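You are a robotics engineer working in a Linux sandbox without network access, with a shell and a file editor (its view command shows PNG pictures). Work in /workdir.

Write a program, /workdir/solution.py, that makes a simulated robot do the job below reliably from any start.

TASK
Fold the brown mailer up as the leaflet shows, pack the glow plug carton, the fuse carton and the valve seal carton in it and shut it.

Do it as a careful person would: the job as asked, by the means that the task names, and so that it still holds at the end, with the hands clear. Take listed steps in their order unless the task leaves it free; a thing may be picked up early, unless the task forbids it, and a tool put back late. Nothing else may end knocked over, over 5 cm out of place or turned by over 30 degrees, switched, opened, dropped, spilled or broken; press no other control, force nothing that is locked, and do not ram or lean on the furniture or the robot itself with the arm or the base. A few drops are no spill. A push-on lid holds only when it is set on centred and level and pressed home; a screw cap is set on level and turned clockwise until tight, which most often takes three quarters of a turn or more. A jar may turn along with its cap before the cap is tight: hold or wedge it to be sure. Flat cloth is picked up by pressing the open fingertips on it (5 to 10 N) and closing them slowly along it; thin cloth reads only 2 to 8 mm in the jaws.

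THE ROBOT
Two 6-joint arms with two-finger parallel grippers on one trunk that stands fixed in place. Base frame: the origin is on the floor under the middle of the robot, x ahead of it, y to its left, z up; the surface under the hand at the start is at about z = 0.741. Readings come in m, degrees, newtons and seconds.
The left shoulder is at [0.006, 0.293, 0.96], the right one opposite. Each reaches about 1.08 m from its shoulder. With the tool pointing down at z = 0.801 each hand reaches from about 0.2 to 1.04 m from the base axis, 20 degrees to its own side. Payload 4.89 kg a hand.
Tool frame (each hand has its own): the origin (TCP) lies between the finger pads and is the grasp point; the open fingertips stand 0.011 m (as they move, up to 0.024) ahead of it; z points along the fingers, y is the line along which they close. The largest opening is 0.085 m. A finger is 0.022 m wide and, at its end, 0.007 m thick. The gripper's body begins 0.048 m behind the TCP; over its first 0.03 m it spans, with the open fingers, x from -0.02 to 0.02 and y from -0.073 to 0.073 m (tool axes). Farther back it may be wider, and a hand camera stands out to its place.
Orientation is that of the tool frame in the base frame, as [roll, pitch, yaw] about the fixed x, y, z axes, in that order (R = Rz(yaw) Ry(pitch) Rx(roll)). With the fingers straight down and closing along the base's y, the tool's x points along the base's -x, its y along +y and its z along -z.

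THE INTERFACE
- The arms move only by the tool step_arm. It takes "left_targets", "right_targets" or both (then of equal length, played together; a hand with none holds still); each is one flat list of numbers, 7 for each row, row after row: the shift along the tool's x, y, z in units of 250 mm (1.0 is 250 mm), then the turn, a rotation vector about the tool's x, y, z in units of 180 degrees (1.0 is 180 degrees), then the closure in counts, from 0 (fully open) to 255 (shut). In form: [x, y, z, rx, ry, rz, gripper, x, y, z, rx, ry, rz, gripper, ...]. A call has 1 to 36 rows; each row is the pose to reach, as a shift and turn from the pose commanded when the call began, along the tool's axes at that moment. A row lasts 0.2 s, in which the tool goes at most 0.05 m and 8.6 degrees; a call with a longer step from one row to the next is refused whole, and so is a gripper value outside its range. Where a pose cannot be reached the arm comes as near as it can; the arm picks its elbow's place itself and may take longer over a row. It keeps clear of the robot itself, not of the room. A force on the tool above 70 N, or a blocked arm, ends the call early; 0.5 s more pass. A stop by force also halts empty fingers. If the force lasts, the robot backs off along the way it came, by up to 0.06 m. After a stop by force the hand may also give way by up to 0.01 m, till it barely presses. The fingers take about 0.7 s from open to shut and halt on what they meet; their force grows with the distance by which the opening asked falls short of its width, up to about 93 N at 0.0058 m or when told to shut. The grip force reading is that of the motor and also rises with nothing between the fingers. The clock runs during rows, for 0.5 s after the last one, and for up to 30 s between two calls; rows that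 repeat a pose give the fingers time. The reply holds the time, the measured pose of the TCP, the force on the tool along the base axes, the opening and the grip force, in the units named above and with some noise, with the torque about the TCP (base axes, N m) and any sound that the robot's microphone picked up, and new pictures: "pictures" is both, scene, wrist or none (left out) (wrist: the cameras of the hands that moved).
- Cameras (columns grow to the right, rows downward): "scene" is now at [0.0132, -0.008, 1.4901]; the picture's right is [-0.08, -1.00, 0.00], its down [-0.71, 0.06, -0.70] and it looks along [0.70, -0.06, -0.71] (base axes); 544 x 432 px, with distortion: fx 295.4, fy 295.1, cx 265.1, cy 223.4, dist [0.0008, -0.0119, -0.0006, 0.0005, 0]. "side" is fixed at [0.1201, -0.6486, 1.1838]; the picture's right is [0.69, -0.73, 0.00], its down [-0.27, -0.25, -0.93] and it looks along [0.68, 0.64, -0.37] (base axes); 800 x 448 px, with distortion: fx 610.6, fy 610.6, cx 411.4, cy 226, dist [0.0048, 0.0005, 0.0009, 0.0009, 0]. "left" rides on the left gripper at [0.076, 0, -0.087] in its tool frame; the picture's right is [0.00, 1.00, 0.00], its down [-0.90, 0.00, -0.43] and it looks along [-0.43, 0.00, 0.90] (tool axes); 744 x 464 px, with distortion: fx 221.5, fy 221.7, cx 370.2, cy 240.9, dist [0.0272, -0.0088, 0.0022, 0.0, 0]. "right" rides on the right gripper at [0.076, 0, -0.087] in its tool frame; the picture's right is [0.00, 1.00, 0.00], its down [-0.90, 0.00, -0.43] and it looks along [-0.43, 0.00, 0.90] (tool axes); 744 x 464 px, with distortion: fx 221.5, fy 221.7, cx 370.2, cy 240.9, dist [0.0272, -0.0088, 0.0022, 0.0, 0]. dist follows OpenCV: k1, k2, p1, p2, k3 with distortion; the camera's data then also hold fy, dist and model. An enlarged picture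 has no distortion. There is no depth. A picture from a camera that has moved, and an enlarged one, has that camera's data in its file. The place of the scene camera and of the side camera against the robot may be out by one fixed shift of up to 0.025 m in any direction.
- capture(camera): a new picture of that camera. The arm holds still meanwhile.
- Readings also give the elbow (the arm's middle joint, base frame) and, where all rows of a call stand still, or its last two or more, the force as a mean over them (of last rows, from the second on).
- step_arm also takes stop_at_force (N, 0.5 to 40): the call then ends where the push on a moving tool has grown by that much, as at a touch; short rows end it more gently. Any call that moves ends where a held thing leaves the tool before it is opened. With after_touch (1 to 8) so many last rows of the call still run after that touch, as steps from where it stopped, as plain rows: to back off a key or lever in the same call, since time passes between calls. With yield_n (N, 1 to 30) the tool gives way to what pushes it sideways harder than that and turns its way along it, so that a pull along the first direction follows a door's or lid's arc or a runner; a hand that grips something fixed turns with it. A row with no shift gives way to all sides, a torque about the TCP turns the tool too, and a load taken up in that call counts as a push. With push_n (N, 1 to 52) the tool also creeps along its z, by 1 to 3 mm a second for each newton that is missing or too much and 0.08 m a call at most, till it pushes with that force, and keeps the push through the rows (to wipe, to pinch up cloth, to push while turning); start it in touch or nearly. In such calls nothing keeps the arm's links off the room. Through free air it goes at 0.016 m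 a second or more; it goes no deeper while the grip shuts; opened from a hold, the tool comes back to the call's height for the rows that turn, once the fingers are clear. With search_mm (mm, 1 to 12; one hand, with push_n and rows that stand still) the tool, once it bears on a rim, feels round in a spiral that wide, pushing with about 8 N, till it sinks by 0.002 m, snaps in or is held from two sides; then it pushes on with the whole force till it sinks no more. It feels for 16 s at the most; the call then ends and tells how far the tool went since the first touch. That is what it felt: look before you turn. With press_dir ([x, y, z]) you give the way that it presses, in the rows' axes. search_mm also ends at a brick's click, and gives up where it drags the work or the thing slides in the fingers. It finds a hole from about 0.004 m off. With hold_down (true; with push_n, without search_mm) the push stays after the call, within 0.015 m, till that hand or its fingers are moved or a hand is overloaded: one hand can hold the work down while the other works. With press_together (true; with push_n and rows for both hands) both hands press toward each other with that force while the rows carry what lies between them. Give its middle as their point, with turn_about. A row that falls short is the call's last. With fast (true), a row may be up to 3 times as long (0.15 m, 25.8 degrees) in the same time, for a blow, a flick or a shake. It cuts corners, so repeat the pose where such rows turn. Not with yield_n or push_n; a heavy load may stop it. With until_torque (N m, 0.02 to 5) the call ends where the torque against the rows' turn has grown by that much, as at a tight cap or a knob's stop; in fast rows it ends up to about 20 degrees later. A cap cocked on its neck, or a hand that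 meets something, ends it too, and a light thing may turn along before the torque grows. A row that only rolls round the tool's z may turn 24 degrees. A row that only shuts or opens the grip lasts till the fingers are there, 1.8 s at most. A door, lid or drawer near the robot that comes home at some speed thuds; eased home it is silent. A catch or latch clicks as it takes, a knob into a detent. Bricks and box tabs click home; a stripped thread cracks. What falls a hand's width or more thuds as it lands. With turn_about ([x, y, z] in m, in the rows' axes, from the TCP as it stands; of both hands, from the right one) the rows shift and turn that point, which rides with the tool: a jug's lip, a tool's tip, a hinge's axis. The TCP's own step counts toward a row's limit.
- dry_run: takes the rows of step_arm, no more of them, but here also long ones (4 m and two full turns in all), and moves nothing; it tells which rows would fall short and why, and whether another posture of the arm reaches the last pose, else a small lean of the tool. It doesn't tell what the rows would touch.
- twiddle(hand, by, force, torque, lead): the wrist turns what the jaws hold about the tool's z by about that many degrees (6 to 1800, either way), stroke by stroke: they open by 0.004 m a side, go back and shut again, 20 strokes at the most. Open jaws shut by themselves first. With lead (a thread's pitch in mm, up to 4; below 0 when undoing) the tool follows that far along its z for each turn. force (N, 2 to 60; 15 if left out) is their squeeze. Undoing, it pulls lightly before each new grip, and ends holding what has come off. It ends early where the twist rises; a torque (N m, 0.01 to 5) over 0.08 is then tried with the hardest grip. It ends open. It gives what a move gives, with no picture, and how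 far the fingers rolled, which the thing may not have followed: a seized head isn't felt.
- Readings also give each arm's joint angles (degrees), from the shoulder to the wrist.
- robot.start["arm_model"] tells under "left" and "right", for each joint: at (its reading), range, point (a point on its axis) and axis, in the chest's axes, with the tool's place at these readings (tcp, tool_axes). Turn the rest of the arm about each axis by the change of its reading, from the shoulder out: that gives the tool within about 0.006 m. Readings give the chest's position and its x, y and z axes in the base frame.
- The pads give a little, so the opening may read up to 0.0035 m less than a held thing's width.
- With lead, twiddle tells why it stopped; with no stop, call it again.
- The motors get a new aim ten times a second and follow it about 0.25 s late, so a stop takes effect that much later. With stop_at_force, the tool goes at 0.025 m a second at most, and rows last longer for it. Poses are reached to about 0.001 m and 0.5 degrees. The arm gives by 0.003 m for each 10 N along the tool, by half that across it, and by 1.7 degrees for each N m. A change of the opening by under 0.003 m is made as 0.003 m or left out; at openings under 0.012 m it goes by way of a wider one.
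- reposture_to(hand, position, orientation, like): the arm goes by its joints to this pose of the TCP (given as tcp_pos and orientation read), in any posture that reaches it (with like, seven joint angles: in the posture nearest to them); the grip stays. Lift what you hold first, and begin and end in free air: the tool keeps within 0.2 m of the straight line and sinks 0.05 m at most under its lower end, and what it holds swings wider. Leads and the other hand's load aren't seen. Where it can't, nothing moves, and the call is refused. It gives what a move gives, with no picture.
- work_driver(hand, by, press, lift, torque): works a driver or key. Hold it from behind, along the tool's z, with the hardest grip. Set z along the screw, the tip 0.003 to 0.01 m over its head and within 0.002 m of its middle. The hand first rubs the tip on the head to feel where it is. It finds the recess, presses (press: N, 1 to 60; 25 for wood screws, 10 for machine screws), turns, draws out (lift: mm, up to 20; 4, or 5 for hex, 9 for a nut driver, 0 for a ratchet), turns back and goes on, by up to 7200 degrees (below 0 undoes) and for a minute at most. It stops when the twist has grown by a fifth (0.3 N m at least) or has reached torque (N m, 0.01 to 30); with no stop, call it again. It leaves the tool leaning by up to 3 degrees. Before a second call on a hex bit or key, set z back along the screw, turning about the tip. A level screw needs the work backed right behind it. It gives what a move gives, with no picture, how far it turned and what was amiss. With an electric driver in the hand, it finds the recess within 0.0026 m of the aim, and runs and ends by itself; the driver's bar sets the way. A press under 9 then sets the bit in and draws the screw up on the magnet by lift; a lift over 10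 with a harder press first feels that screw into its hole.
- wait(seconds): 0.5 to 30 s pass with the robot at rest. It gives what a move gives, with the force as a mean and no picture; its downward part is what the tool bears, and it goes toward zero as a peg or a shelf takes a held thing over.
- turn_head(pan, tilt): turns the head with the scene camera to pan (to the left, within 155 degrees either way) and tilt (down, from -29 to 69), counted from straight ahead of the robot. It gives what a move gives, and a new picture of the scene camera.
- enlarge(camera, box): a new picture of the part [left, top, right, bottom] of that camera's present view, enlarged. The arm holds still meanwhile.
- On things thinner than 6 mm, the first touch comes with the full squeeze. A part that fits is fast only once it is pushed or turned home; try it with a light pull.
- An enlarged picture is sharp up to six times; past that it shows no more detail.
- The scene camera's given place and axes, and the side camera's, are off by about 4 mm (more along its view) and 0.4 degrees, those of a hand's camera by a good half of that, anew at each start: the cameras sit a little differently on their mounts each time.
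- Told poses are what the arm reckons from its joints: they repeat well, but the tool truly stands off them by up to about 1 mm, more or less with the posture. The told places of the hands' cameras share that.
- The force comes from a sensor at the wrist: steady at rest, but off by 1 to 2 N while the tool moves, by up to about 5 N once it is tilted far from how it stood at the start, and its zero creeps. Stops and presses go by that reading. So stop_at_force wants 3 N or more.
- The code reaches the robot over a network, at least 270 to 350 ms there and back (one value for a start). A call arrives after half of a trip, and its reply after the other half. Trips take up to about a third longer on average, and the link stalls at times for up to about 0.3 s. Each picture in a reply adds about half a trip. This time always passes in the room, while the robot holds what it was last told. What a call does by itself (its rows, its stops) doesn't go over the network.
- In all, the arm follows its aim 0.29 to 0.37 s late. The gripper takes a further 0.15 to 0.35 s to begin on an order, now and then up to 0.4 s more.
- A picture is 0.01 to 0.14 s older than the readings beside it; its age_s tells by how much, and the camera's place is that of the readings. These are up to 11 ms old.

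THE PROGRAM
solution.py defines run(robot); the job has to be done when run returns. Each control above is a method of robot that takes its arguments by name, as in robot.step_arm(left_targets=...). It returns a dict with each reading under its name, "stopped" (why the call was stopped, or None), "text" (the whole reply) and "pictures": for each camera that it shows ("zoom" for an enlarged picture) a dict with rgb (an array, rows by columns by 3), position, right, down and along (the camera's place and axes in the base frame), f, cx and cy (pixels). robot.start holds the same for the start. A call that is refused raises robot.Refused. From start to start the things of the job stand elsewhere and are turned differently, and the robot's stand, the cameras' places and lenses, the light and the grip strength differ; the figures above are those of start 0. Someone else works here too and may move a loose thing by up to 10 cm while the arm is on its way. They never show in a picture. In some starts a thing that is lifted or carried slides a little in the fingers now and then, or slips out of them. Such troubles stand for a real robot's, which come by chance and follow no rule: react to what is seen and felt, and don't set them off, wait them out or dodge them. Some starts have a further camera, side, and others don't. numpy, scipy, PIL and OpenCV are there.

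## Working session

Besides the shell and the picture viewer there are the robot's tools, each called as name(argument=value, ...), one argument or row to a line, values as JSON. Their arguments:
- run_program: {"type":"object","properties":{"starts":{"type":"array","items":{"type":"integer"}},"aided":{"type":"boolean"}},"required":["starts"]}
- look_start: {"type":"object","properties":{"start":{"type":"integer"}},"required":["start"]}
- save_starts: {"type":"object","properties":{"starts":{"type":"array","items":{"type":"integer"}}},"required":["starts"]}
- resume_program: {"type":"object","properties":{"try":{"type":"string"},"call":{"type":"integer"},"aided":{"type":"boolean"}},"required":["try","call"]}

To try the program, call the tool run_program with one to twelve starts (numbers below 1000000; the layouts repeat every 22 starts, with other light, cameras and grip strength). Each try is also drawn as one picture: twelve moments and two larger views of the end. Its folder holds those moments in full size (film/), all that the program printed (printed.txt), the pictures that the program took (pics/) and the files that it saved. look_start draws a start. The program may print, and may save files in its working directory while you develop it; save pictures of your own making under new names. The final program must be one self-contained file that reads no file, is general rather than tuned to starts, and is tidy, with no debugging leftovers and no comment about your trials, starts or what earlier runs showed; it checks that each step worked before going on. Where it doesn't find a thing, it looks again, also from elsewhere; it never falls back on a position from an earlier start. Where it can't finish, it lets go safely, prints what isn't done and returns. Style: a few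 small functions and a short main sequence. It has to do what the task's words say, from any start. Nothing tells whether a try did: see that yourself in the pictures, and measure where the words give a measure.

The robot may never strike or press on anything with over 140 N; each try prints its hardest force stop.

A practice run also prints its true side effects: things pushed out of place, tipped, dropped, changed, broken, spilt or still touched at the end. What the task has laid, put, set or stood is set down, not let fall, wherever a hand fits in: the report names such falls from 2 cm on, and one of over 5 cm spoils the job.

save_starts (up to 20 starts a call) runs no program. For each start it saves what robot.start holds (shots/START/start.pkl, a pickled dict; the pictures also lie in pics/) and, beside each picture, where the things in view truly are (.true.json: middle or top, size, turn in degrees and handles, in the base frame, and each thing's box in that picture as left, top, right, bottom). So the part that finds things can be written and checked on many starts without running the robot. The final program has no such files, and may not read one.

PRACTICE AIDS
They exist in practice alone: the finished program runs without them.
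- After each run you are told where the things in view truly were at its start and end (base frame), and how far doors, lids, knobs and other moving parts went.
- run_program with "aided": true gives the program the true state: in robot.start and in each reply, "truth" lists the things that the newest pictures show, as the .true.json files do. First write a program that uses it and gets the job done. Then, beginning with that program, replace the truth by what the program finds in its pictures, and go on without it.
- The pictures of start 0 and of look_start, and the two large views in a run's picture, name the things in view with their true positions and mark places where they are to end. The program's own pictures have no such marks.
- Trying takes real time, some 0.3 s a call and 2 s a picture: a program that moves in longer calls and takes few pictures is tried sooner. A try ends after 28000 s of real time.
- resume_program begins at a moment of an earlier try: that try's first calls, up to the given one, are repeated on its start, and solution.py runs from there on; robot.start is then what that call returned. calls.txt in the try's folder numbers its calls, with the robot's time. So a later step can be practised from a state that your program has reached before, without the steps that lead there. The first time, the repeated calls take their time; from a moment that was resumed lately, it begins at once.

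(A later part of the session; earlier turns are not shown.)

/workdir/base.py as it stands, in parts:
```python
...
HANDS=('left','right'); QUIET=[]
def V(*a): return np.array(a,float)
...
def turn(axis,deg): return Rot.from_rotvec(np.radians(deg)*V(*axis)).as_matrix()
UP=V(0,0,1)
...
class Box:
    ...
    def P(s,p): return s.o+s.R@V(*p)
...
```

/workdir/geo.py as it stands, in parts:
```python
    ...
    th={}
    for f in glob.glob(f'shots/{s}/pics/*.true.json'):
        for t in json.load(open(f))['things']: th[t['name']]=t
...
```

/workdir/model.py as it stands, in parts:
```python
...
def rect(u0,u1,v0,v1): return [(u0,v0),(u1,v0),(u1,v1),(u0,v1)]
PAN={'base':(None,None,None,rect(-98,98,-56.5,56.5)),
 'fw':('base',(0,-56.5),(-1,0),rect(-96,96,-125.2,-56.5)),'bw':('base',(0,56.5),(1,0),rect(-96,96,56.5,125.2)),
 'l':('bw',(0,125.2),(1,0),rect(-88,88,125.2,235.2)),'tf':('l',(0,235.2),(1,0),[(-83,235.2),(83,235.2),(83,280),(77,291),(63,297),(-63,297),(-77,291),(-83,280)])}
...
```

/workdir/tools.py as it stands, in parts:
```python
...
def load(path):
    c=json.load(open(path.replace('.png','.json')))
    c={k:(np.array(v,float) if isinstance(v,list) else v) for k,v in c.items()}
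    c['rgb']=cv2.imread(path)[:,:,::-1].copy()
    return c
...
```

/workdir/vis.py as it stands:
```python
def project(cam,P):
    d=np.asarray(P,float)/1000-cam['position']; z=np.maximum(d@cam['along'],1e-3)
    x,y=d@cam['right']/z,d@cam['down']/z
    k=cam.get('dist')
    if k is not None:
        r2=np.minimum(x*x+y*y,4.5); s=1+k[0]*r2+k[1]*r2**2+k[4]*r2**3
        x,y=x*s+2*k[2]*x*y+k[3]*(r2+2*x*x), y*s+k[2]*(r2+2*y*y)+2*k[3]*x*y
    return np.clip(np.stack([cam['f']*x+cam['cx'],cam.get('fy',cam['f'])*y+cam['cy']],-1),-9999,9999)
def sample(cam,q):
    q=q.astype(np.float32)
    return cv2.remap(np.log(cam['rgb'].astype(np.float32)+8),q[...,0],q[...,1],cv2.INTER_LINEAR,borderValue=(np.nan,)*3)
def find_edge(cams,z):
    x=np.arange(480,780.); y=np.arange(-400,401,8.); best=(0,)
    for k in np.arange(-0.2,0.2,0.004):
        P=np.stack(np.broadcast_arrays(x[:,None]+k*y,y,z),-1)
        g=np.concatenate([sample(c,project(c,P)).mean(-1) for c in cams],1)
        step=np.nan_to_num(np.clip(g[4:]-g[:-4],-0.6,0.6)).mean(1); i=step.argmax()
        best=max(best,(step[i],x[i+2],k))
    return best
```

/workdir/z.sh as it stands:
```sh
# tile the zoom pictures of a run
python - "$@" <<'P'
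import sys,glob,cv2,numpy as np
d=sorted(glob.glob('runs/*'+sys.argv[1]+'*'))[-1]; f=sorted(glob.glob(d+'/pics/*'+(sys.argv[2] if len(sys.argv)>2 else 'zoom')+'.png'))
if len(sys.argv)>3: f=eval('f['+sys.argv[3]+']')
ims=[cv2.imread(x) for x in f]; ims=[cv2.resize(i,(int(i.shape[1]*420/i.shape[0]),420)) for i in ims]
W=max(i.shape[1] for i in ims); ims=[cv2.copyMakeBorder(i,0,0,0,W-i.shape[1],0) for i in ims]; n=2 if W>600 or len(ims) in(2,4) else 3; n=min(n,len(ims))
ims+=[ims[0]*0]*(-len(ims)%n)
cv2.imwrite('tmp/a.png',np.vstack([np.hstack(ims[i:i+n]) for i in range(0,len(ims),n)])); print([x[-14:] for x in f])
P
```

resume_program(
  try="runs/025_start11",
  call=295,
  aided=true,
)

```text
start 11: the program ran to its end; ended at 668 s after 31 calls; force stops 0; side effects: none; picture: runs/026_start11/film.png
truly, at the start (base frame, m): brown mailer middle [0.723, 0.068, 0.749], turned -90.0 degrees; glow plug carton middle [0.931, 0.284, 0.757], turned 4.0 degrees; brown mailer inside top [0.727, 0.068, 0.75], turned -90.0 degrees; fuse carton middle [0.776, -0.338, 0.755], turned -60.0 degrees; valve seal carton middle [0.628, -0.256, 0.756], turned -49.0 degrees; brown mailer left front ear middle [0.634, 0.188, 0.749], turned to -0.0 degrees (shut 90.0, open 0.0); brown mailer right front ear middle [0.632, -0.052, 0.749], turned to -0.0 degrees (shut 90.0, open 0.0); brown mailer front wall middle [0.632, 0.068, 0.749], turned to 0.0 degrees (shut 90.0, open 0.0); brown mailer right inner wall middle [0.722, -0.14, 0.749], turned to 0.0 degrees (shut 90.0, open 0.0); brown mailer right wall top middle [0.722, -0.103, 0.749], turned to 0.0 degrees (shut 90.0, open 0.0); brown mailer left outer wall middle [0.723, 0.201, 0.749], turned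 to -0.0 degrees (shut 90.0, open 0.0); brown mailer right outer wall middle [0.722, -0.065, 0.749], turned to -0.0 degrees (shut 90.0, open 0.0); brown mailer left wall top middle [0.723, 0.239, 0.749], turned to 0.0 degrees (shut 90.0, open 0.0); brown mailer left inner wall middle [0.724, 0.276, 0.749], turned to 0.0 degrees (shut 90.0, open 0.0); brown mailer left back ear middle [0.813, 0.188, 0.749], turned to 0.0 degrees (shut 90.0, open 0.0); brown mailer right back ear middle [0.812, -0.053, 0.749], turned to 0.0 degrees (shut 90.0, open 0.0)
truly, at the end (base frame, m): brown mailer middle [0.711, 0.169, 0.749], turned -91.0 degrees; glow plug carton middle [0.691, 0.154, 0.778], turned -92.0 degrees; brown mailer inside top [0.715, 0.169, 0.75], turned -91.0 degrees; fuse carton middle [0.709, 0.193, 0.758], turned -3.0 degrees; valve seal carton middle [0.706, 0.13, 0.759], turned -3.0 degrees; brown mailer right wall top middle [0.708, 0.074, 0.818], turned to 84.6 degrees (shut 90.0, open 0.0); brown mailer left wall top middle [0.713, 0.264, 0.818], turned to 89.4 degrees (shut 90.0, open 0.0); brown mailer right front ear middle [0.676, 0.074, 0.782], turned to 89.5 degrees (shut 90.0, open 0.0); brown mailer right outer wall middle [0.708, 0.07, 0.784], turned to 89.6 degrees (shut 90.0, open 0.0); brown mailer right lid wing middle [0.71, 0.081, 0.79], turned to 89.2 degrees (shut 90.0, open 0.0); brown mailer right inner wall middle [0.708, 0.077, 0.784], turned to 94.8 degrees (shut 90.0, open 0.0); brown mailer left front ear middle [0.681, 0.265, 0.782], turned to 89.5 degrees (shut 90.0, open 0.0); brown mailer right back ear middle [0.739, 0.073, 0.781], turned to 89.5 degrees (shut 90.0, open 0.0); brown mailer left outer wall middle [0.713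, 0.267, 0.784], turned to 89.6 degrees (shut 90.0, open 0.0); brown mailer left lid wing middle [0.714, 0.256, 0.79], turned to 89.2 degrees (shut 90.0, open 0.0); brown mailer left inner wall middle [0.713, 0.26, 0.784], turned to 90.0 degrees (shut 90.0, open 0.0)
truly, parts that move: brown mailer left front ear turns from 90 (shut) to 0 (open) degrees: -0 at the start, -0 to 89.5 on the way, 89.5 at the end; brown mailer right front ear turns from 90 (shut) to 0 (open) degrees: -0 at the start, -0 to 89.9 on the way, 89.5 at the end; brown mailer front wall turns from 90 (shut) to 0 (open) degrees: 0 at the start, 0 to 89.6 on the way, 89.3 at the end; brown mailer right inner wall turns from 90 (shut) to 0 (open) degrees: 0 at the start, 0 to 94.8 on the way, 94.8 at the end; brown mailer right wall top turns from 90 (shut) to 0 (open) degrees: 0 at the start, 0 to 85.8 on the way, 84.6 at the end; brown mailer left outer wall turns from 90 (shut) to 0 (open) degrees: -0 at the start, -0 to 90.3 on the way, 89.6 at the end; brown mailer right outer wall turns from 90 (shut) to 0 (open) degrees: -0 at the start, -0 to 90.3 on the way, 89.6 at the end; brown mailer left wall top turns from 90 (shut) to 0 (open) degrees: 0 at the start, 0 to 90.3 on the way, 89.4 at the end
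615 90 | l [  4.2  50.3 187.5] F[ 0.6 -0.7  2.3] w70.8 M[0. 0. 2.] 1 t0 l=2 llw=84 rlw=83 tf=80
618 114 | l [  3.4  38.2 164.2] F[ 1.2 -2.3  1.9] w40.0 M[0. 0. 2.] 1 t0 l=2 llw=84 rlw=83 tf=107
622 l30 | l [  3.4  -1.8 141.9] F[-0.2  3.8  7.7] w40.8 | r [95.8 12.  72.5] F[-1.4 -1.1 19.5] M[0. 0. 2.] 1 t0 l=27 llw=86 rlw=87 tf=114
624 l45 | l [  3.7 -17.5 121.7] F[ 0.  -0.7  6.3] w39.6 | r [95.8 12.  72.5] F[-1.6 -0.7 19.3] M[0. 0. 2.] 1 t0 l=43 llw=88 rlw=89 tf=115
627 l60 | l [  3.7 -26.8  99.5] F[-0.7 -1.4  7.2] w39.6 | r [95.8 12.  72.5] F[-1.7 -1.1 19.2] M[0. 0. 2.] 1 t0 l=58 llw=88 rlw=89 tf=117
629 in | l [  3.6 -32.9  96. ] F[-0.3  5.   4.3] w40.0 M[0. 0. 2.] 1 t0 l=63 llw=89 rlw=89 tf=106
631 80 | l [  3.8 -49.2  83.7] F[-0.3  1.7  2.2] w56.8 M[0. 0. 2.] 1 t0 l=77 llw=89 rlw=89 tf=100
633 90 | l [  3.5 -50.9  73.5] F[-0.2 -1.2  2.4] w56.4 M[0. 0. 2.] 1 t0 l=88 llw=89 rlw=89 tf=92
635 94 | l [  3.4 -50.3  66.3] F[-0.1 -0.8  3.9] w56.4 M[0. 0. 2.] 1 t0 l=91 llw=89 rlw=89 tf=88
639 off | l [  5.1 -50.4 144.8] F[ 0.3 -0.1  0.3] w56.4 M[0. 0. 2.] 1 t0 l=91 rlw=89 tf=88
644  M[5. 1. 2.] -0 t0 llw=89 rlw=89
644  M[0. 0. 2.] 0 t0 llw=89 rlw=89
```

```bash
cd /workdir && tail -1 runs/026_start11/printed.txt; sh z.sh 026
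```

```text
644  M[0. 0. 2.] 0 t0 llw=89 rlw=89
['s/344_zoom.png', 's/376_zoom.png', 's/377_zoom.png']
```

View /workdir/tmp/a.png

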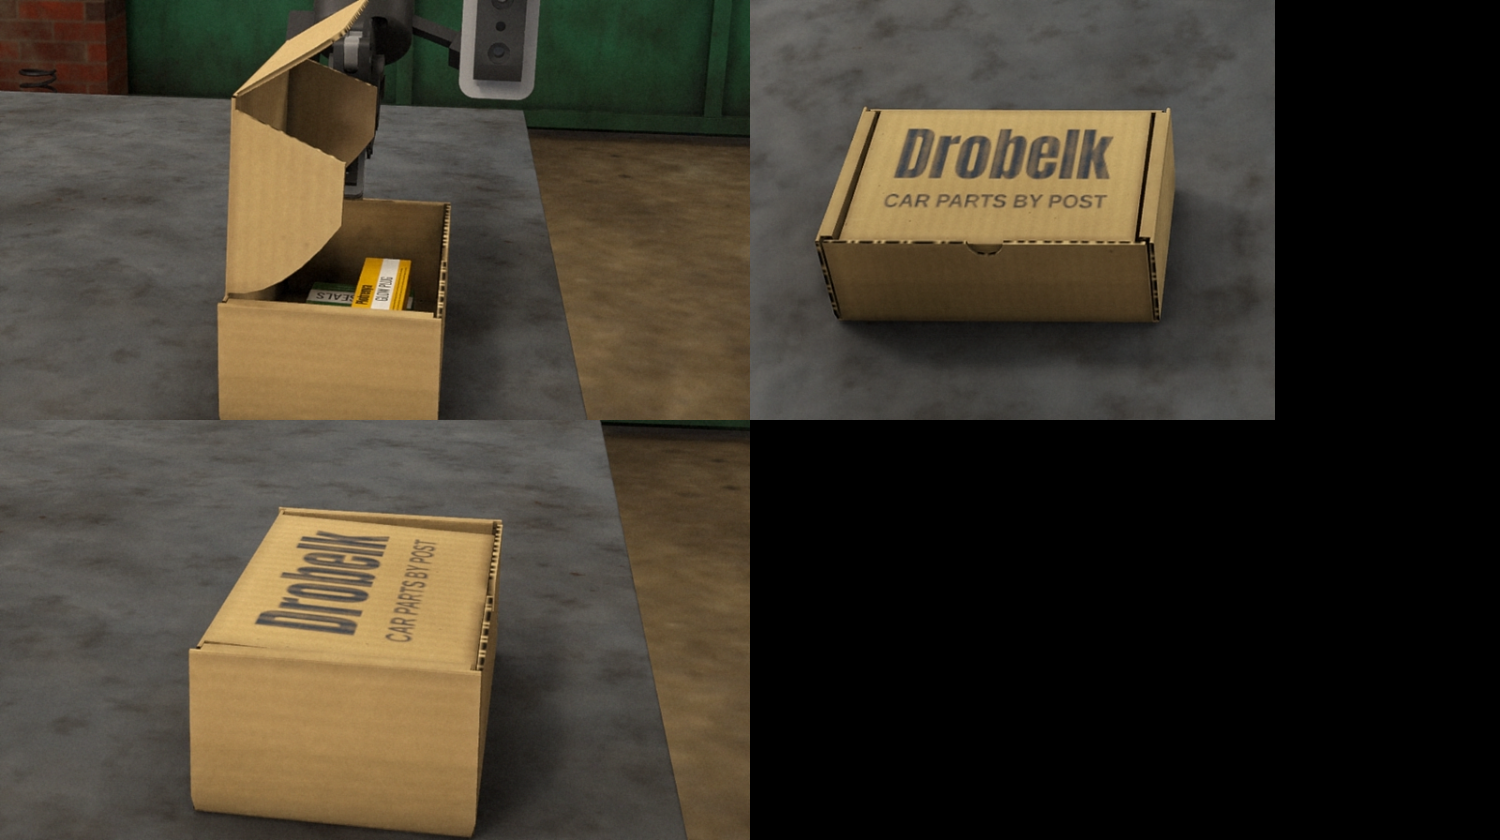

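```bash
cd /workdir; ls runs/016_start0/pics runs/016_start20/pics | head -20; cat tmp/e.py | head -40; python - <<'E'
import json,glob,pickle,numpy as np,cv2
ims=[]
for s in range(22):
    im=cv2.imread(glob.glob(f'shots/{s}/pics/*scene.png')[0])[130:400,70:480]; cv2.putText(im,str(s),(5,20),0,0.7,(0,255,255),2); ims.append(im)
ims+=[ims[0]*0]*2
cv2.imwrite('tmp/a.png',np.vstack([np.hstack(ims[i:i+4]) for i in range(0,24,4)]))
E
```

```text
runs/016_start0/pics:
000_left.json
000_left.png
000_right.json
000_right.png
000_scene.json
000_scene.png
000_side.json
000_side.png
001_left.json
001_left.png
001_right.json
001_right.png
001_scene.json
001_scene.png
011_side.json
011_side.png
027_side.json
027_side.png
031_side.json
import sys,pickle,json; sys.path.insert(0,'/workdir')
exec(open('base.py').read()); exec(open('vis.py').read())
for s in range(22):
    d=pickle.load(open(f'shots/{s}/start.pkl','rb'))
    m=[t for t in json.load(open(f'shots/{s}/pics/000_scene.true.json'))['things'] if t['name']=='brown mailer'][0]; z=m['foot_top_z'][0]*1000
    print(s,m['centre'],m['yaw'],[(round(d['pictures'][h]['position'][0],2),np.round(find_edge([d['pictures'][h]],z),3).tolist()) for h in HANDS])
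```

View /workdir/tmp/a.png

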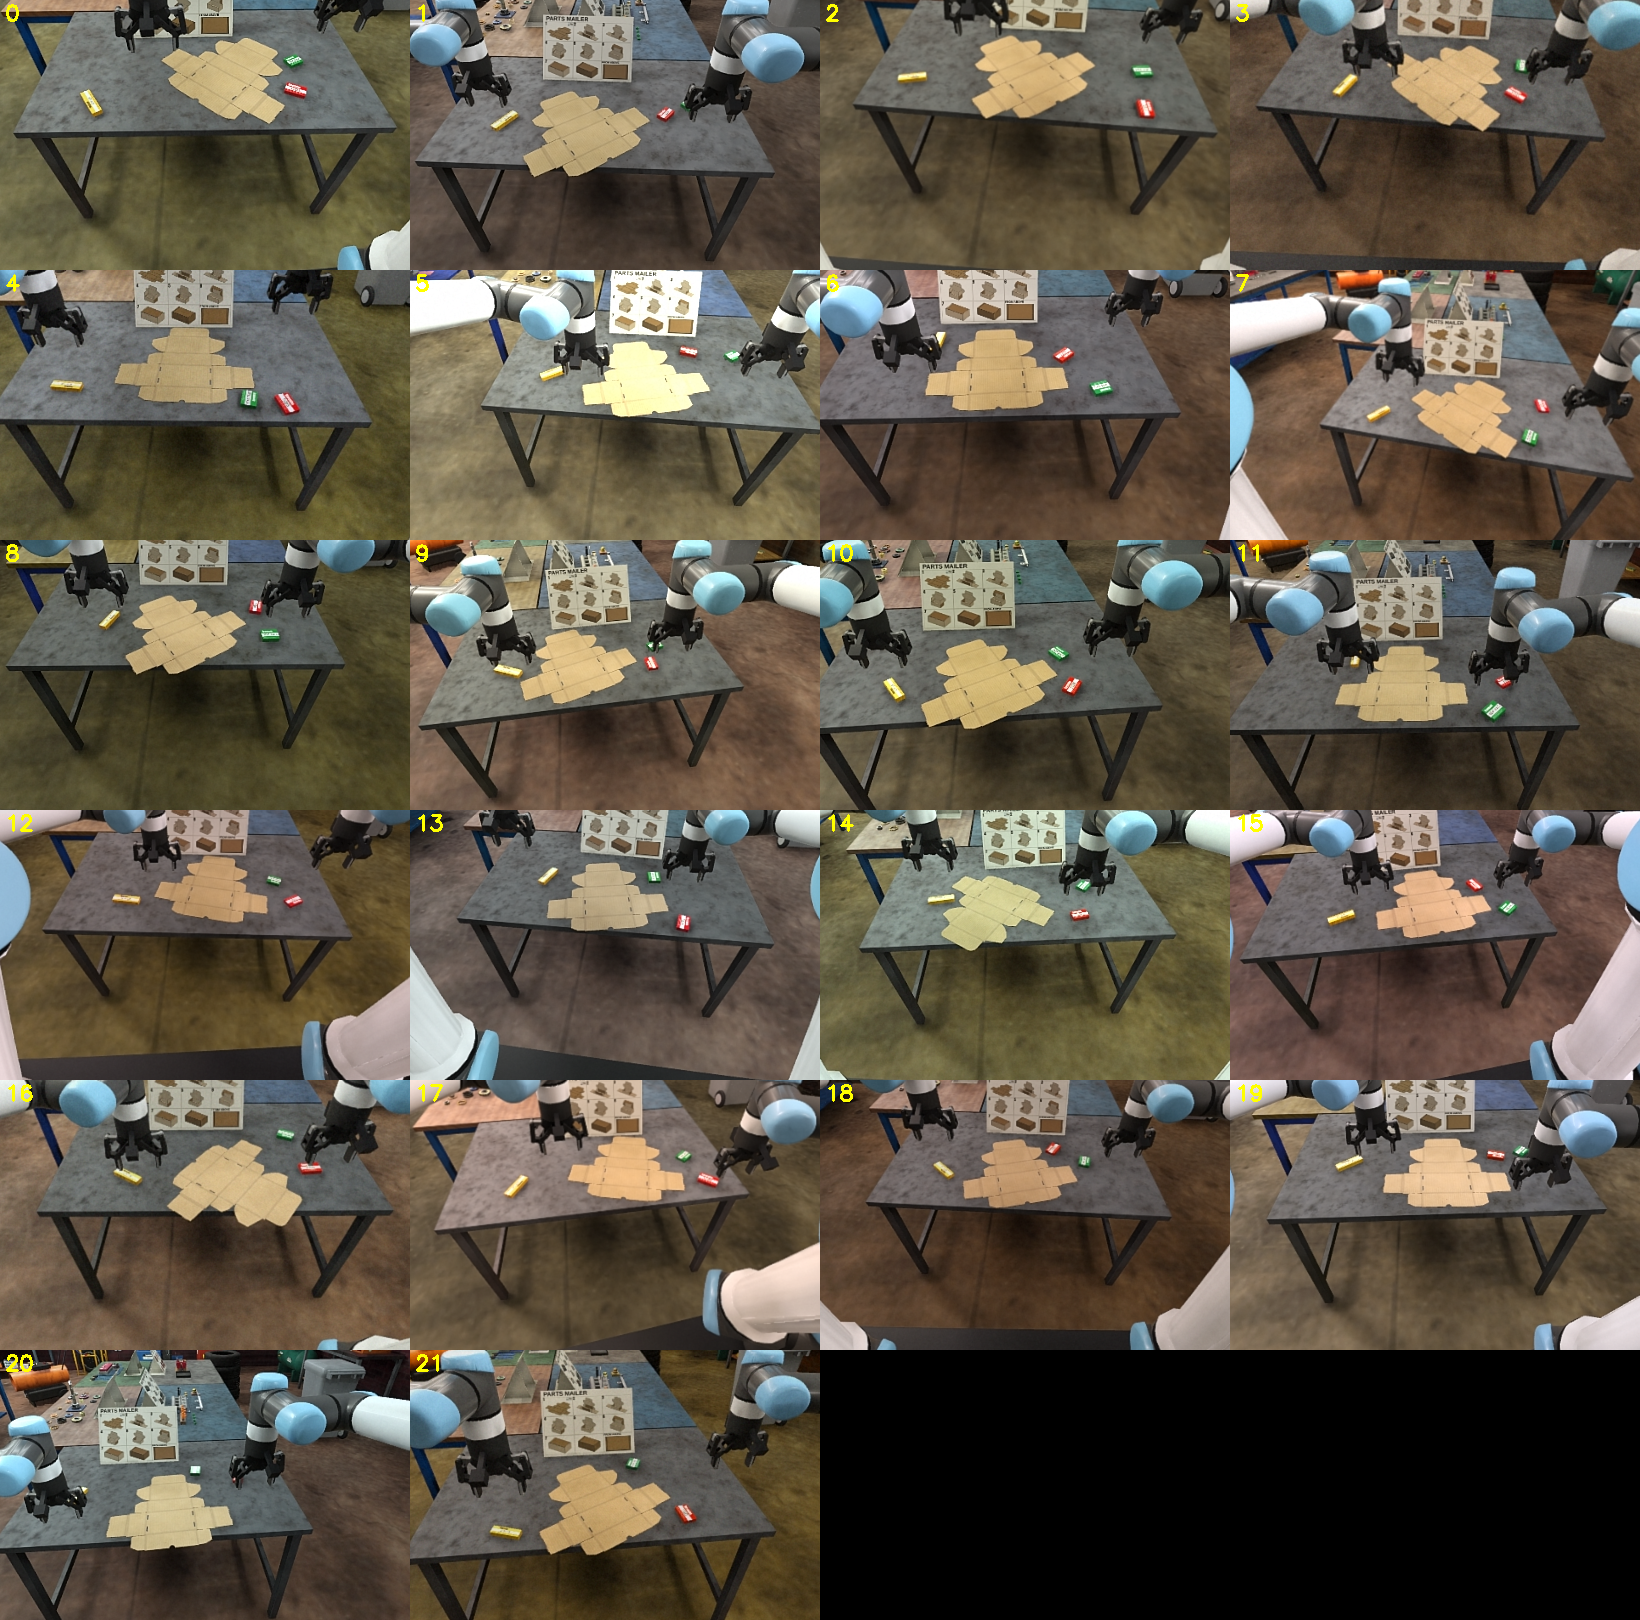

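```bash
cd /workdir && cat > tmp/lay.py <<'E'
import sys,pickle,json,glob; sys.path.insert(0,'/workdir')
exec(open('base.py').read()); exec(open('vis.py').read())
import model
L={}
ims=[]
for s in range(22):
    d=pickle.load(open(f'shots/{s}/start.pkl','rb')); T={}
    for f in glob.glob(f'shots/{s}/pics/*.true.json'):
        for t in json.load(open(f))['things']: T[t['name']]=t
    m=T['brown mailer']; z=m['foot_top_z'][0]*1000
    _,x0,k=max(find_edge([d['pictures'][h]],z) for h in HANDS)
    C={n[:4]:(V(*t['centre'])*1000,t['yaw'],V(*t['size'])*1000) for n,t in T.items() if 'carton' in n}
    L[s]=dict(o=V(*m['centre'][:2],z/1000)*1000,yaw=m['yaw'],x0=x0,k=k,C=C)
    print(s,int(x0),round(k,2),L[s]['o'][:2],m['yaw'],'cam',d['pictures']['scene']['position'].round(2).tolist(),[(n,*c[0][:2].astype(int).tolist(),int(np.hypot(c[0][0]-60,abs(c[0][1])-420))) for n,c in C.items()],[n for n in T if 'mailer' not in n and 'carton' not in n])
    im=np.full((230,420,3),255,np.uint8); px=lambda P:np.c_[180-P[:,1]/3,(1150-P[:,0])/3].astype(np.int32)
    cv2.polylines(im,[px(np.array([(x0+k*y,y) for y in(-700,540)]))],0,(0,0,0))
    for p in model.PAN.values(): cv2.fillPoly(im,[px(np.array(p[3])@turn(UP,m['yaw'])[:2,:2].T+L[s]['o'][:2])],(120,190,230))
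    for p in model.PAN.values(): cv2.polylines(im,[px(np.array(p[3])@turn(UP,-90-np.degrees(k))[:2,:2].T+(x0+62,0))],1,(160,160,160))
    for n,(c,y,sz) in C.items(): cv2.fillPoly(im,[px(np.array(model.rect(-.5,.5,-.5,.5))*sz[:2]@turn(UP,y)[:2,:2].T+c[:2])],dict(g=(0,200,200),f=(0,0,220),v=(0,150,0))[n[0]])
    for y in(420,-420): cv2.circle(im,tuple(px(np.array([(60,y)]))[0].tolist()),300,(255,150,150))
    cv2.putText(im,str(s),(5,20),0,0.7,(0,0,0),2); ims.append(im)
pickle.dump(L,open('tmp/lay.pkl','wb')); ims+=[ims[0]*0]*2
cv2.imwrite('tmp/a.png',np.vstack([np.hstack(ims[i:i+4]) for i in range(0,24,4)]))
E
python tmp/lay.py; python -c "
import cv2,numpy as np
cv2.imwrite('tmp/b.png',np.vstack([np.hstack([cv2.imread(f'runs/016_start{s}/pics/001_{h}.png') for h in('left','right')]) for s in(0,20)]))"
```

```text
0 579 0.06 [ 791. -131.] -135.0 cam [0.01, -0.01, 1.49] [('glow', 711, 307, 660), ('fuse', 719, -392, 659), ('valv', 875, -433, 815)] []
1 615 -0.0 [742.  64.] -54.0 cam [0.02, 0.0, 1.51] [('glow', 809, 407, 749), ('fuse', 878, -226, 840), ('valv', 935, -333, 879)] []
2 613 0.04 [785. -14.] -53.0 cam [0.01, 0.01, 1.49] [('glow', 769, 443, 709), ('fuse', 670, -374, 611), ('valv', 858, -407, 798)] []
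3 592 0.08 [756. -29.] -133.0 cam [0.01, 0.0, 1.49] [('glow', 747, 321, 694), ('fuse', 719, -311, 667), ('valv', 881, -372, 822)] []
4 568 0.02 [765.  31.] -93.0 cam [0.02, -0.0, 1.5] [('glow', 708, 433, 648), ('fuse', 626, -299, 578), ('valv', 644, -181, 631)] []
5 600 0.01 [739. -81.] -77.0 cam [0.02, 0.01, 1.5] [('glow', 787, 293, 738), ('fuse', 971, -281, 921), ('valv', 954, -471, 895)] []
6 588 -0.03 [735.  75.] -86.0 cam [0.02, -0.0, 1.49] [('glow', 943, 320, 888), ('fuse', 864, -173, 841), ('valv', 694, -278, 649)] []
7 603 -0.05 [756.  78.] -116.0 cam [0.02, 0.03, 1.51] [('glow', 684, 424, 624), ('fuse', 923, -281, 874), ('valv', 717, -209, 690)] []
8 645 -0.02 [771.  41.] -57.0 cam [0.02, 0.0, 1.49] [('glow', 874, 371, 815), ('fuse', 964, -242, 921), ('valv', 785, -269, 740)] []
9 596 -0.06 [763.  30.] -69.0 cam [0.02, -0.01, 1.5] [('glow', 782, 334, 727), ('fuse', 778, -270, 733), ('valv', 893, -313, 839)] []
10 611 -0.07 [727.  68.] -63.0 cam [0.02, -0.0, 1.51] [('glow', 723, 413, 663), ('fuse', 731, -212, 702), ('valv', 914, -190, 884)] []
11 573 0.0 [723.  68.] -90.0 cam [0.02, -0.0, 1.51] [('glow', 931, 284, 881), ('fuse', 776, -338, 720), ('valv', 628, -256, 591)] []
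12 569 0.07 [ 759. -114.] -104.0 cam [0.01, -0.0, 1.49] [('glow', 750, 249, 710), ('fuse', 710, -464, 651), ('valv', 843, -417, 783)] []
13 604 -0.02 [729.  82.] -78.0 cam [0.01, 0.01, 1.49] [('glow', 885, 375, 826), ('fuse', 663, -216, 636), ('valv', 932, -108, 926)] []
14 628 -0.08 [868.  75.] 60.0 cam [0.02, 0.0, 1.5] [('glow', 846, 332, 790), ('fuse', 764, -259, 722), ('valv', 956, -307, 903)] []
15 608 0.06 [ 763. -167.] -86.0 cam [0.02, -0.02, 1.49] [('glow', 783, 220, 750), ('fuse', 900, -389, 840), ('valv', 720, -479, 662)] []
16 657 0.12 [ 810. -209.] 135.0 cam [0.02, -0.01, 1.49] [('glow', 834, 135, 824), ('fuse', 796, -557, 748), ('valv', 1020, -540, 968)] []
17 591 0.06 [ 740. -241.] -109.0 cam [0.01, -0.02, 1.49] [('glow', 772, 214, 741), ('fuse', 642, -569, 600), ('valv', 810, -537, 759)] []
18 579 0.05 [732. -18.] -78.0 cam [0.01, 0.0, 1.49] [('glow', 792, 327, 737), ('fuse', 952, -180, 923), ('valv', 854, -315, 800)] []
19 636 0.1 [ 776. -209.] -97.0 cam [0.02, -0.01, 1.5] [('glow', 943, 173, 916), ('fuse', 907, -453, 847), ('valv', 917, -569, 869)] []
20 662 0.1 [740. -30.] -93.0 cam [0.03, -0.02, 1.52] [('glow', 949, 365, 890), ('fuse', 952, -380, 892), ('valv', 1042, -184, 1009)] []
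21 632 -0.0 [759. -90.] -64.0 cam [0.03, -0.01, 1.51] [('glow', 700, 256, 660), ('fuse', 728, -357, 670), ('valv', 1036, -225, 995)] []
```

View /workdir/tmp/a.png

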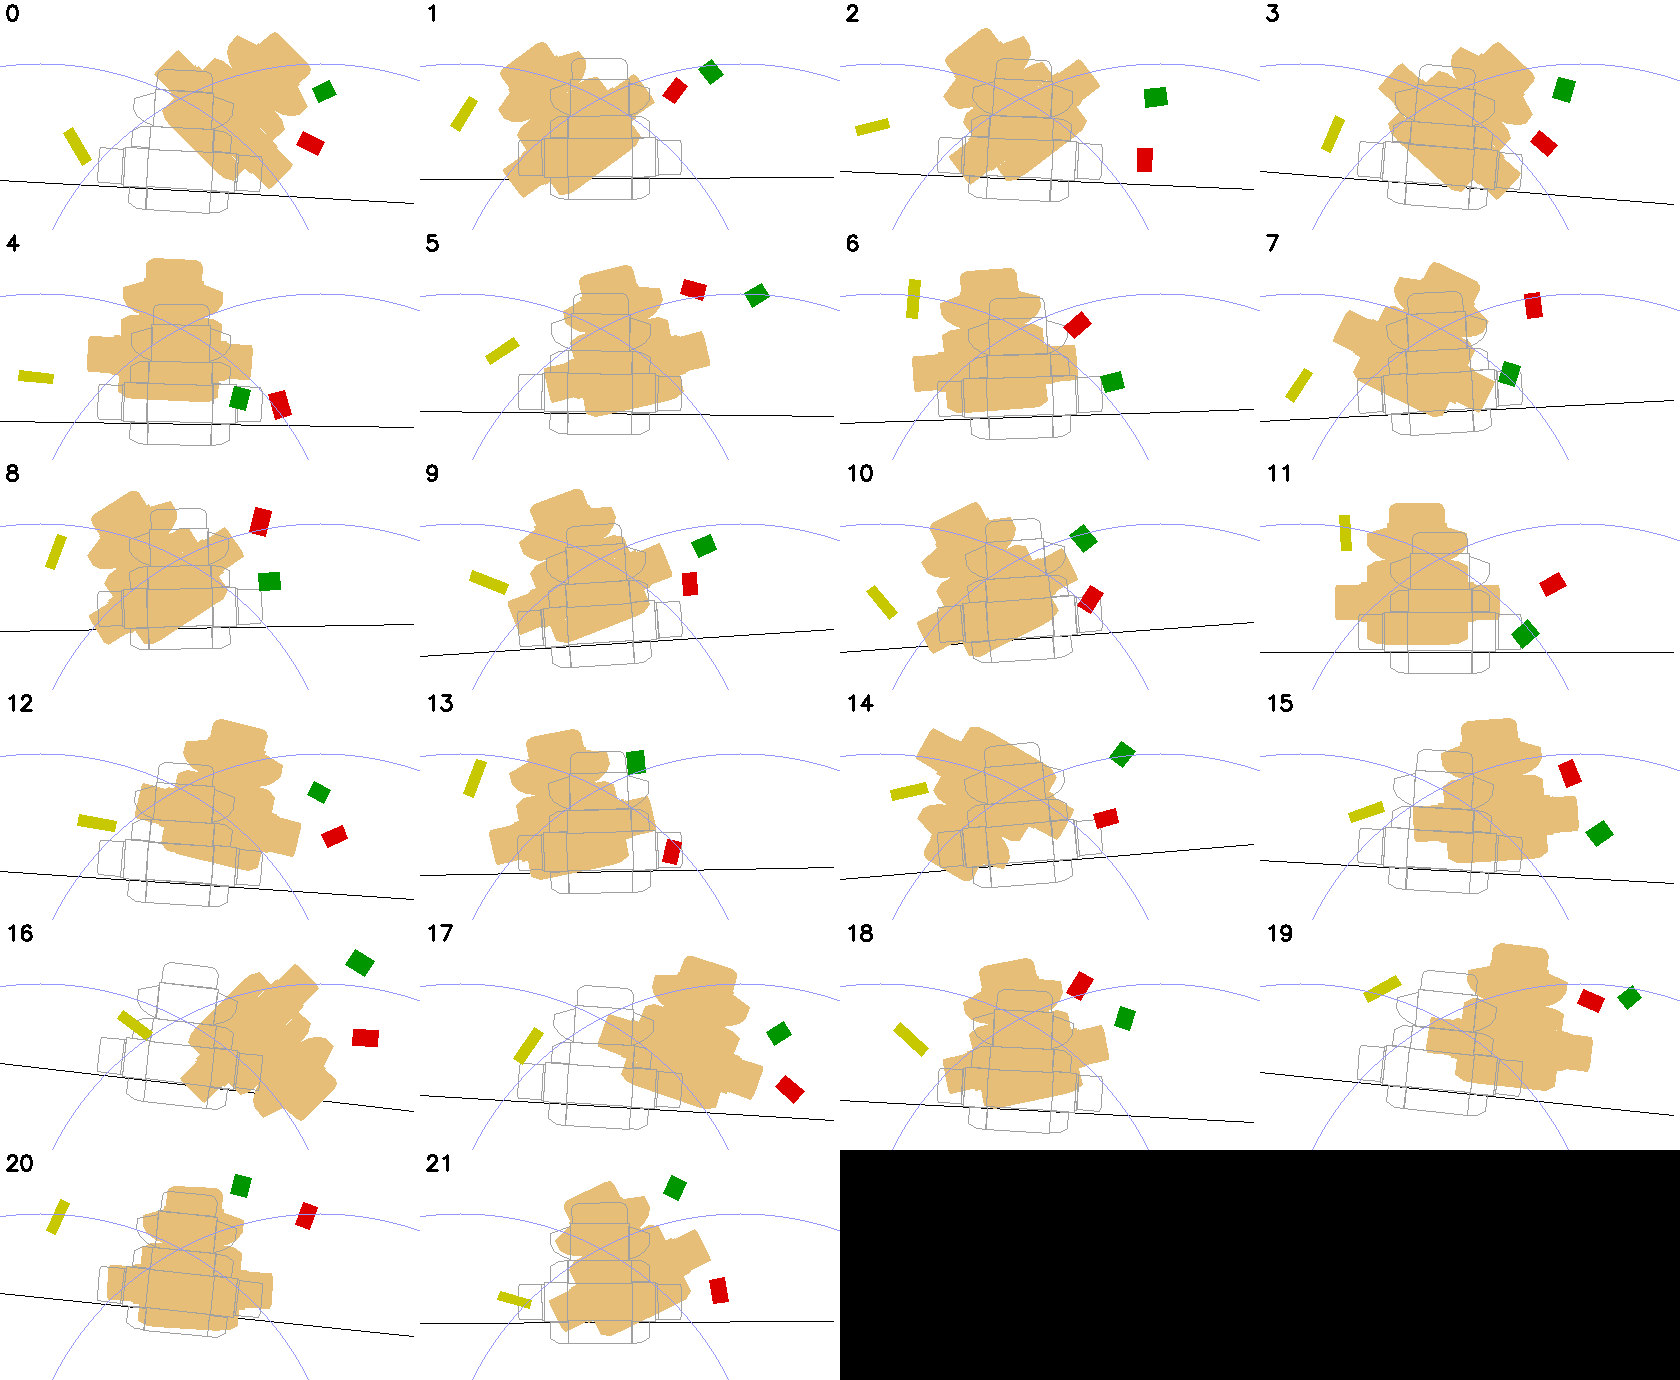

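View /workdir/tmp/b.png

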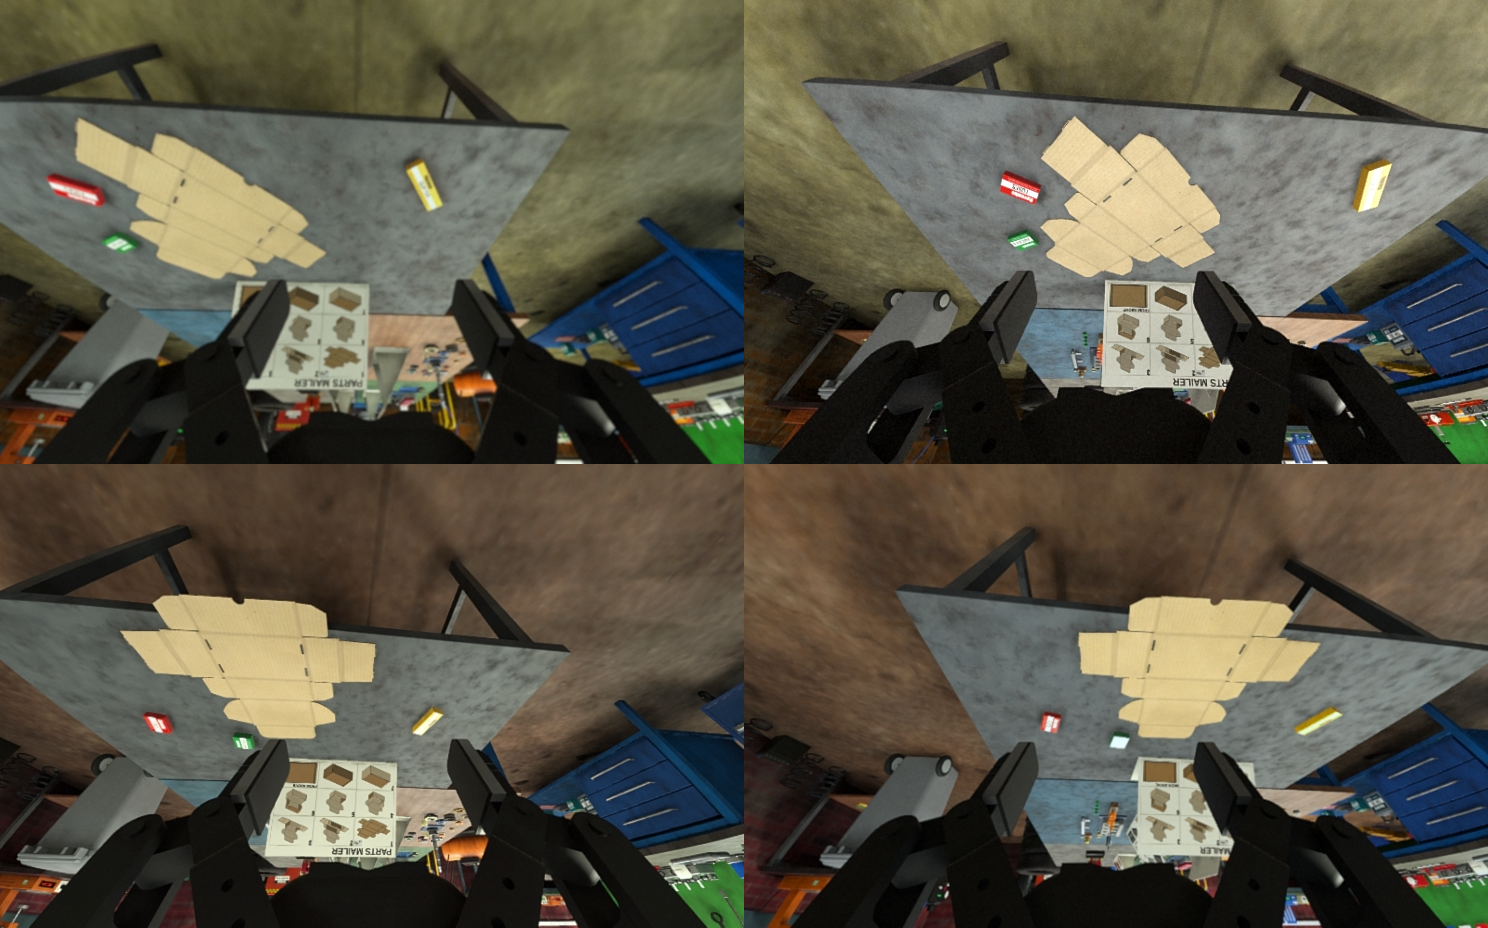

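```bash
cd /workdir && head -8 runs/016_start0/printed.txt | cut -c1-220; head -8 runs/016_start20/printed.txt | cut -c1-220; sed -n 1,60p runs/016_start0/calls.txt | cut -c1-60 | paste - - - -; ls runs/016_start0/film
```

```text
578.0 0.056000000000000216
17 drag42 M[-3.  1.  1.] -1 t0
48 bw | l [-39.2 -34.5  10.3] F[-1.7 -4.  26.6] w60.9 | r [62.  14.9 37. ] F[-1.4 -0.6  0.6] M[ -7. -11.   1.] 6 t0
57 rest | l [-39.2 -34.5  10.3] F[-1.6 -4.2 26.8] w60.9 | r [191.4 123.7  98.5] F[-0.5 -4.2  0.9] M[ -7. -11.   1.] 6 t0
62  M[ -7. -11.   1.] 6 t0
83 fw | l [-50.  -17.3  38.6] F[-0.5 -4.5  5. ] | r [45.1 29.2  3. ] F[ 0.8  4.  21.2] w59.7 M[-1.  7.  1.] -3 t0 fw=133
   ! ['stopped in row 3 (right hand): the held thing left the tool; the commanded pose is now the measured one']
92  M[-1.  4.  1.] -3 t0 fw=70
660.0 0.10400000000000026
14 drag-3 M[-1.  1.  1.] -0 t0
50 bw | l [-40.2 -33.5  10.2] F[-2.3  5.2 27.9] w62.0 | r [61.9 15.2 36.2] F[ 0.2 -0.2  0.8] M[-6. -7.  1.] 5 t0
58 rest | l [-40.2 -33.5  10.2] F[-1.5  5.9 27.5] w62.0 | r [190.8 124.6  98.8] F[ 0.4 -1.5  0.5] M[-6. -7.  1.] 5 t0
   ! ['stopped in row 1 (left hand): the held thing left the tool; the commanded pose is now the measured one']
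64  M[-6. -8.  1.] 4 t0
85 fw | l [-49.6 -17.9  39. ] F[ 1.8 -1.1  2.6] | r [45.4 30.   2.4] F[ 2.8  3.9 24.8] w62.5 M[1. 8. 1.] -3 t0 fw=132
   ! ['stopped in row 3 (right hand): the held thing left the tool; the commanded pose is now the measured one']
1 2.1 s step_arm	2 6.3 s step_arm	3 8.0 s step_arm	4 9.4 s step_arm
5 10.6 s step_arm	6 11.8 s step_arm	7 16.1 s step_arm	8 17.4 s step_arm
9 17.8 s capture	10 20.9 s step_arm	11 24.1 s step_arm	12 26.3 s step_arm
13 28.7 s step_arm	14 30.9 s step_arm	15 32.5 s step_arm	16 34.3 s step_arm
17 35.7 s step_arm	18 37.2 s step_arm	19 45.4 s step_arm	20 48.5 s step_arm
21 48.8 s capture	22 54.6 s step_arm	23 57.1 s step_arm	24 57.5 s capture
25 58.8 s step_arm	26 61.9 s step_arm	27 62.2 s capture	28 64.6 s step_arm
29 68.6 s step_arm	30 70.4 s step_arm	31 72.6 s step_arm	32 75.4 s step_arm
33 82.8 s step_arm	34 83.2 s capture	35 86.2 s step_arm	36 87.4 s step_arm
37 90.8 s step_arm	38 92.3 s step_arm	39 92.7 s capture	40 96.7 s step_arm
41 99.4 s step_arm	42 100.6 s step_arm	43 102.6 s step_arm	44 104.1 s step_arm
45 105.5 s step_arm	46 105.8 s capture	47 109.0 s step_arm	48 110.6 s step_arm
49 117.3 s step_arm	50 117.7 s capture	51 120.7 s step_arm	52 123.2 s step_arm
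53 125.6 s step_arm	54 127.2 s step_arm	55 133.8 s step_arm	56 134.2 s capture
57 137.2 s step_arm	58 138.8 s step_arm	59 142.1 s step_arm	60 144.1 s step_arm
00_0s.png
01_16s.png
02_31s.png
03_55s.png
04_75s.png
05_91s.png
06_109s.png
07_126s.png
08_150s.png
09_178s.png
10_202s.png
11_243s.png
```

save_starts(
  starts=[22,33,42,1005,20011,777777],
)

```text
shots/22: start.pkl, pics/000_scene.true.json, pics/000_right.true.json, pics/000_left.true.json, pics/000_side.true.json
shots/33: start.pkl, pics/000_scene.true.json, pics/000_right.true.json, pics/000_left.true.json, pics/000_side.true.json
shots/42: start.pkl, pics/000_scene.true.json, pics/000_right.true.json, pics/000_left.true.json, pics/000_side.true.json
shots/1005: start.pkl, pics/000_scene.true.json, pics/000_right.true.json, pics/000_left.true.json, pics/000_side.true.json
shots/20011: start.pkl, pics/000_scene.true.json, pics/000_right.true.json, pics/000_left.true.json, pics/000_side.true.json
shots/777777: start.pkl, pics/000_scene.true.json, pics/000_right.true.json, pics/000_left.true.json, pics/000_side.true.json
```

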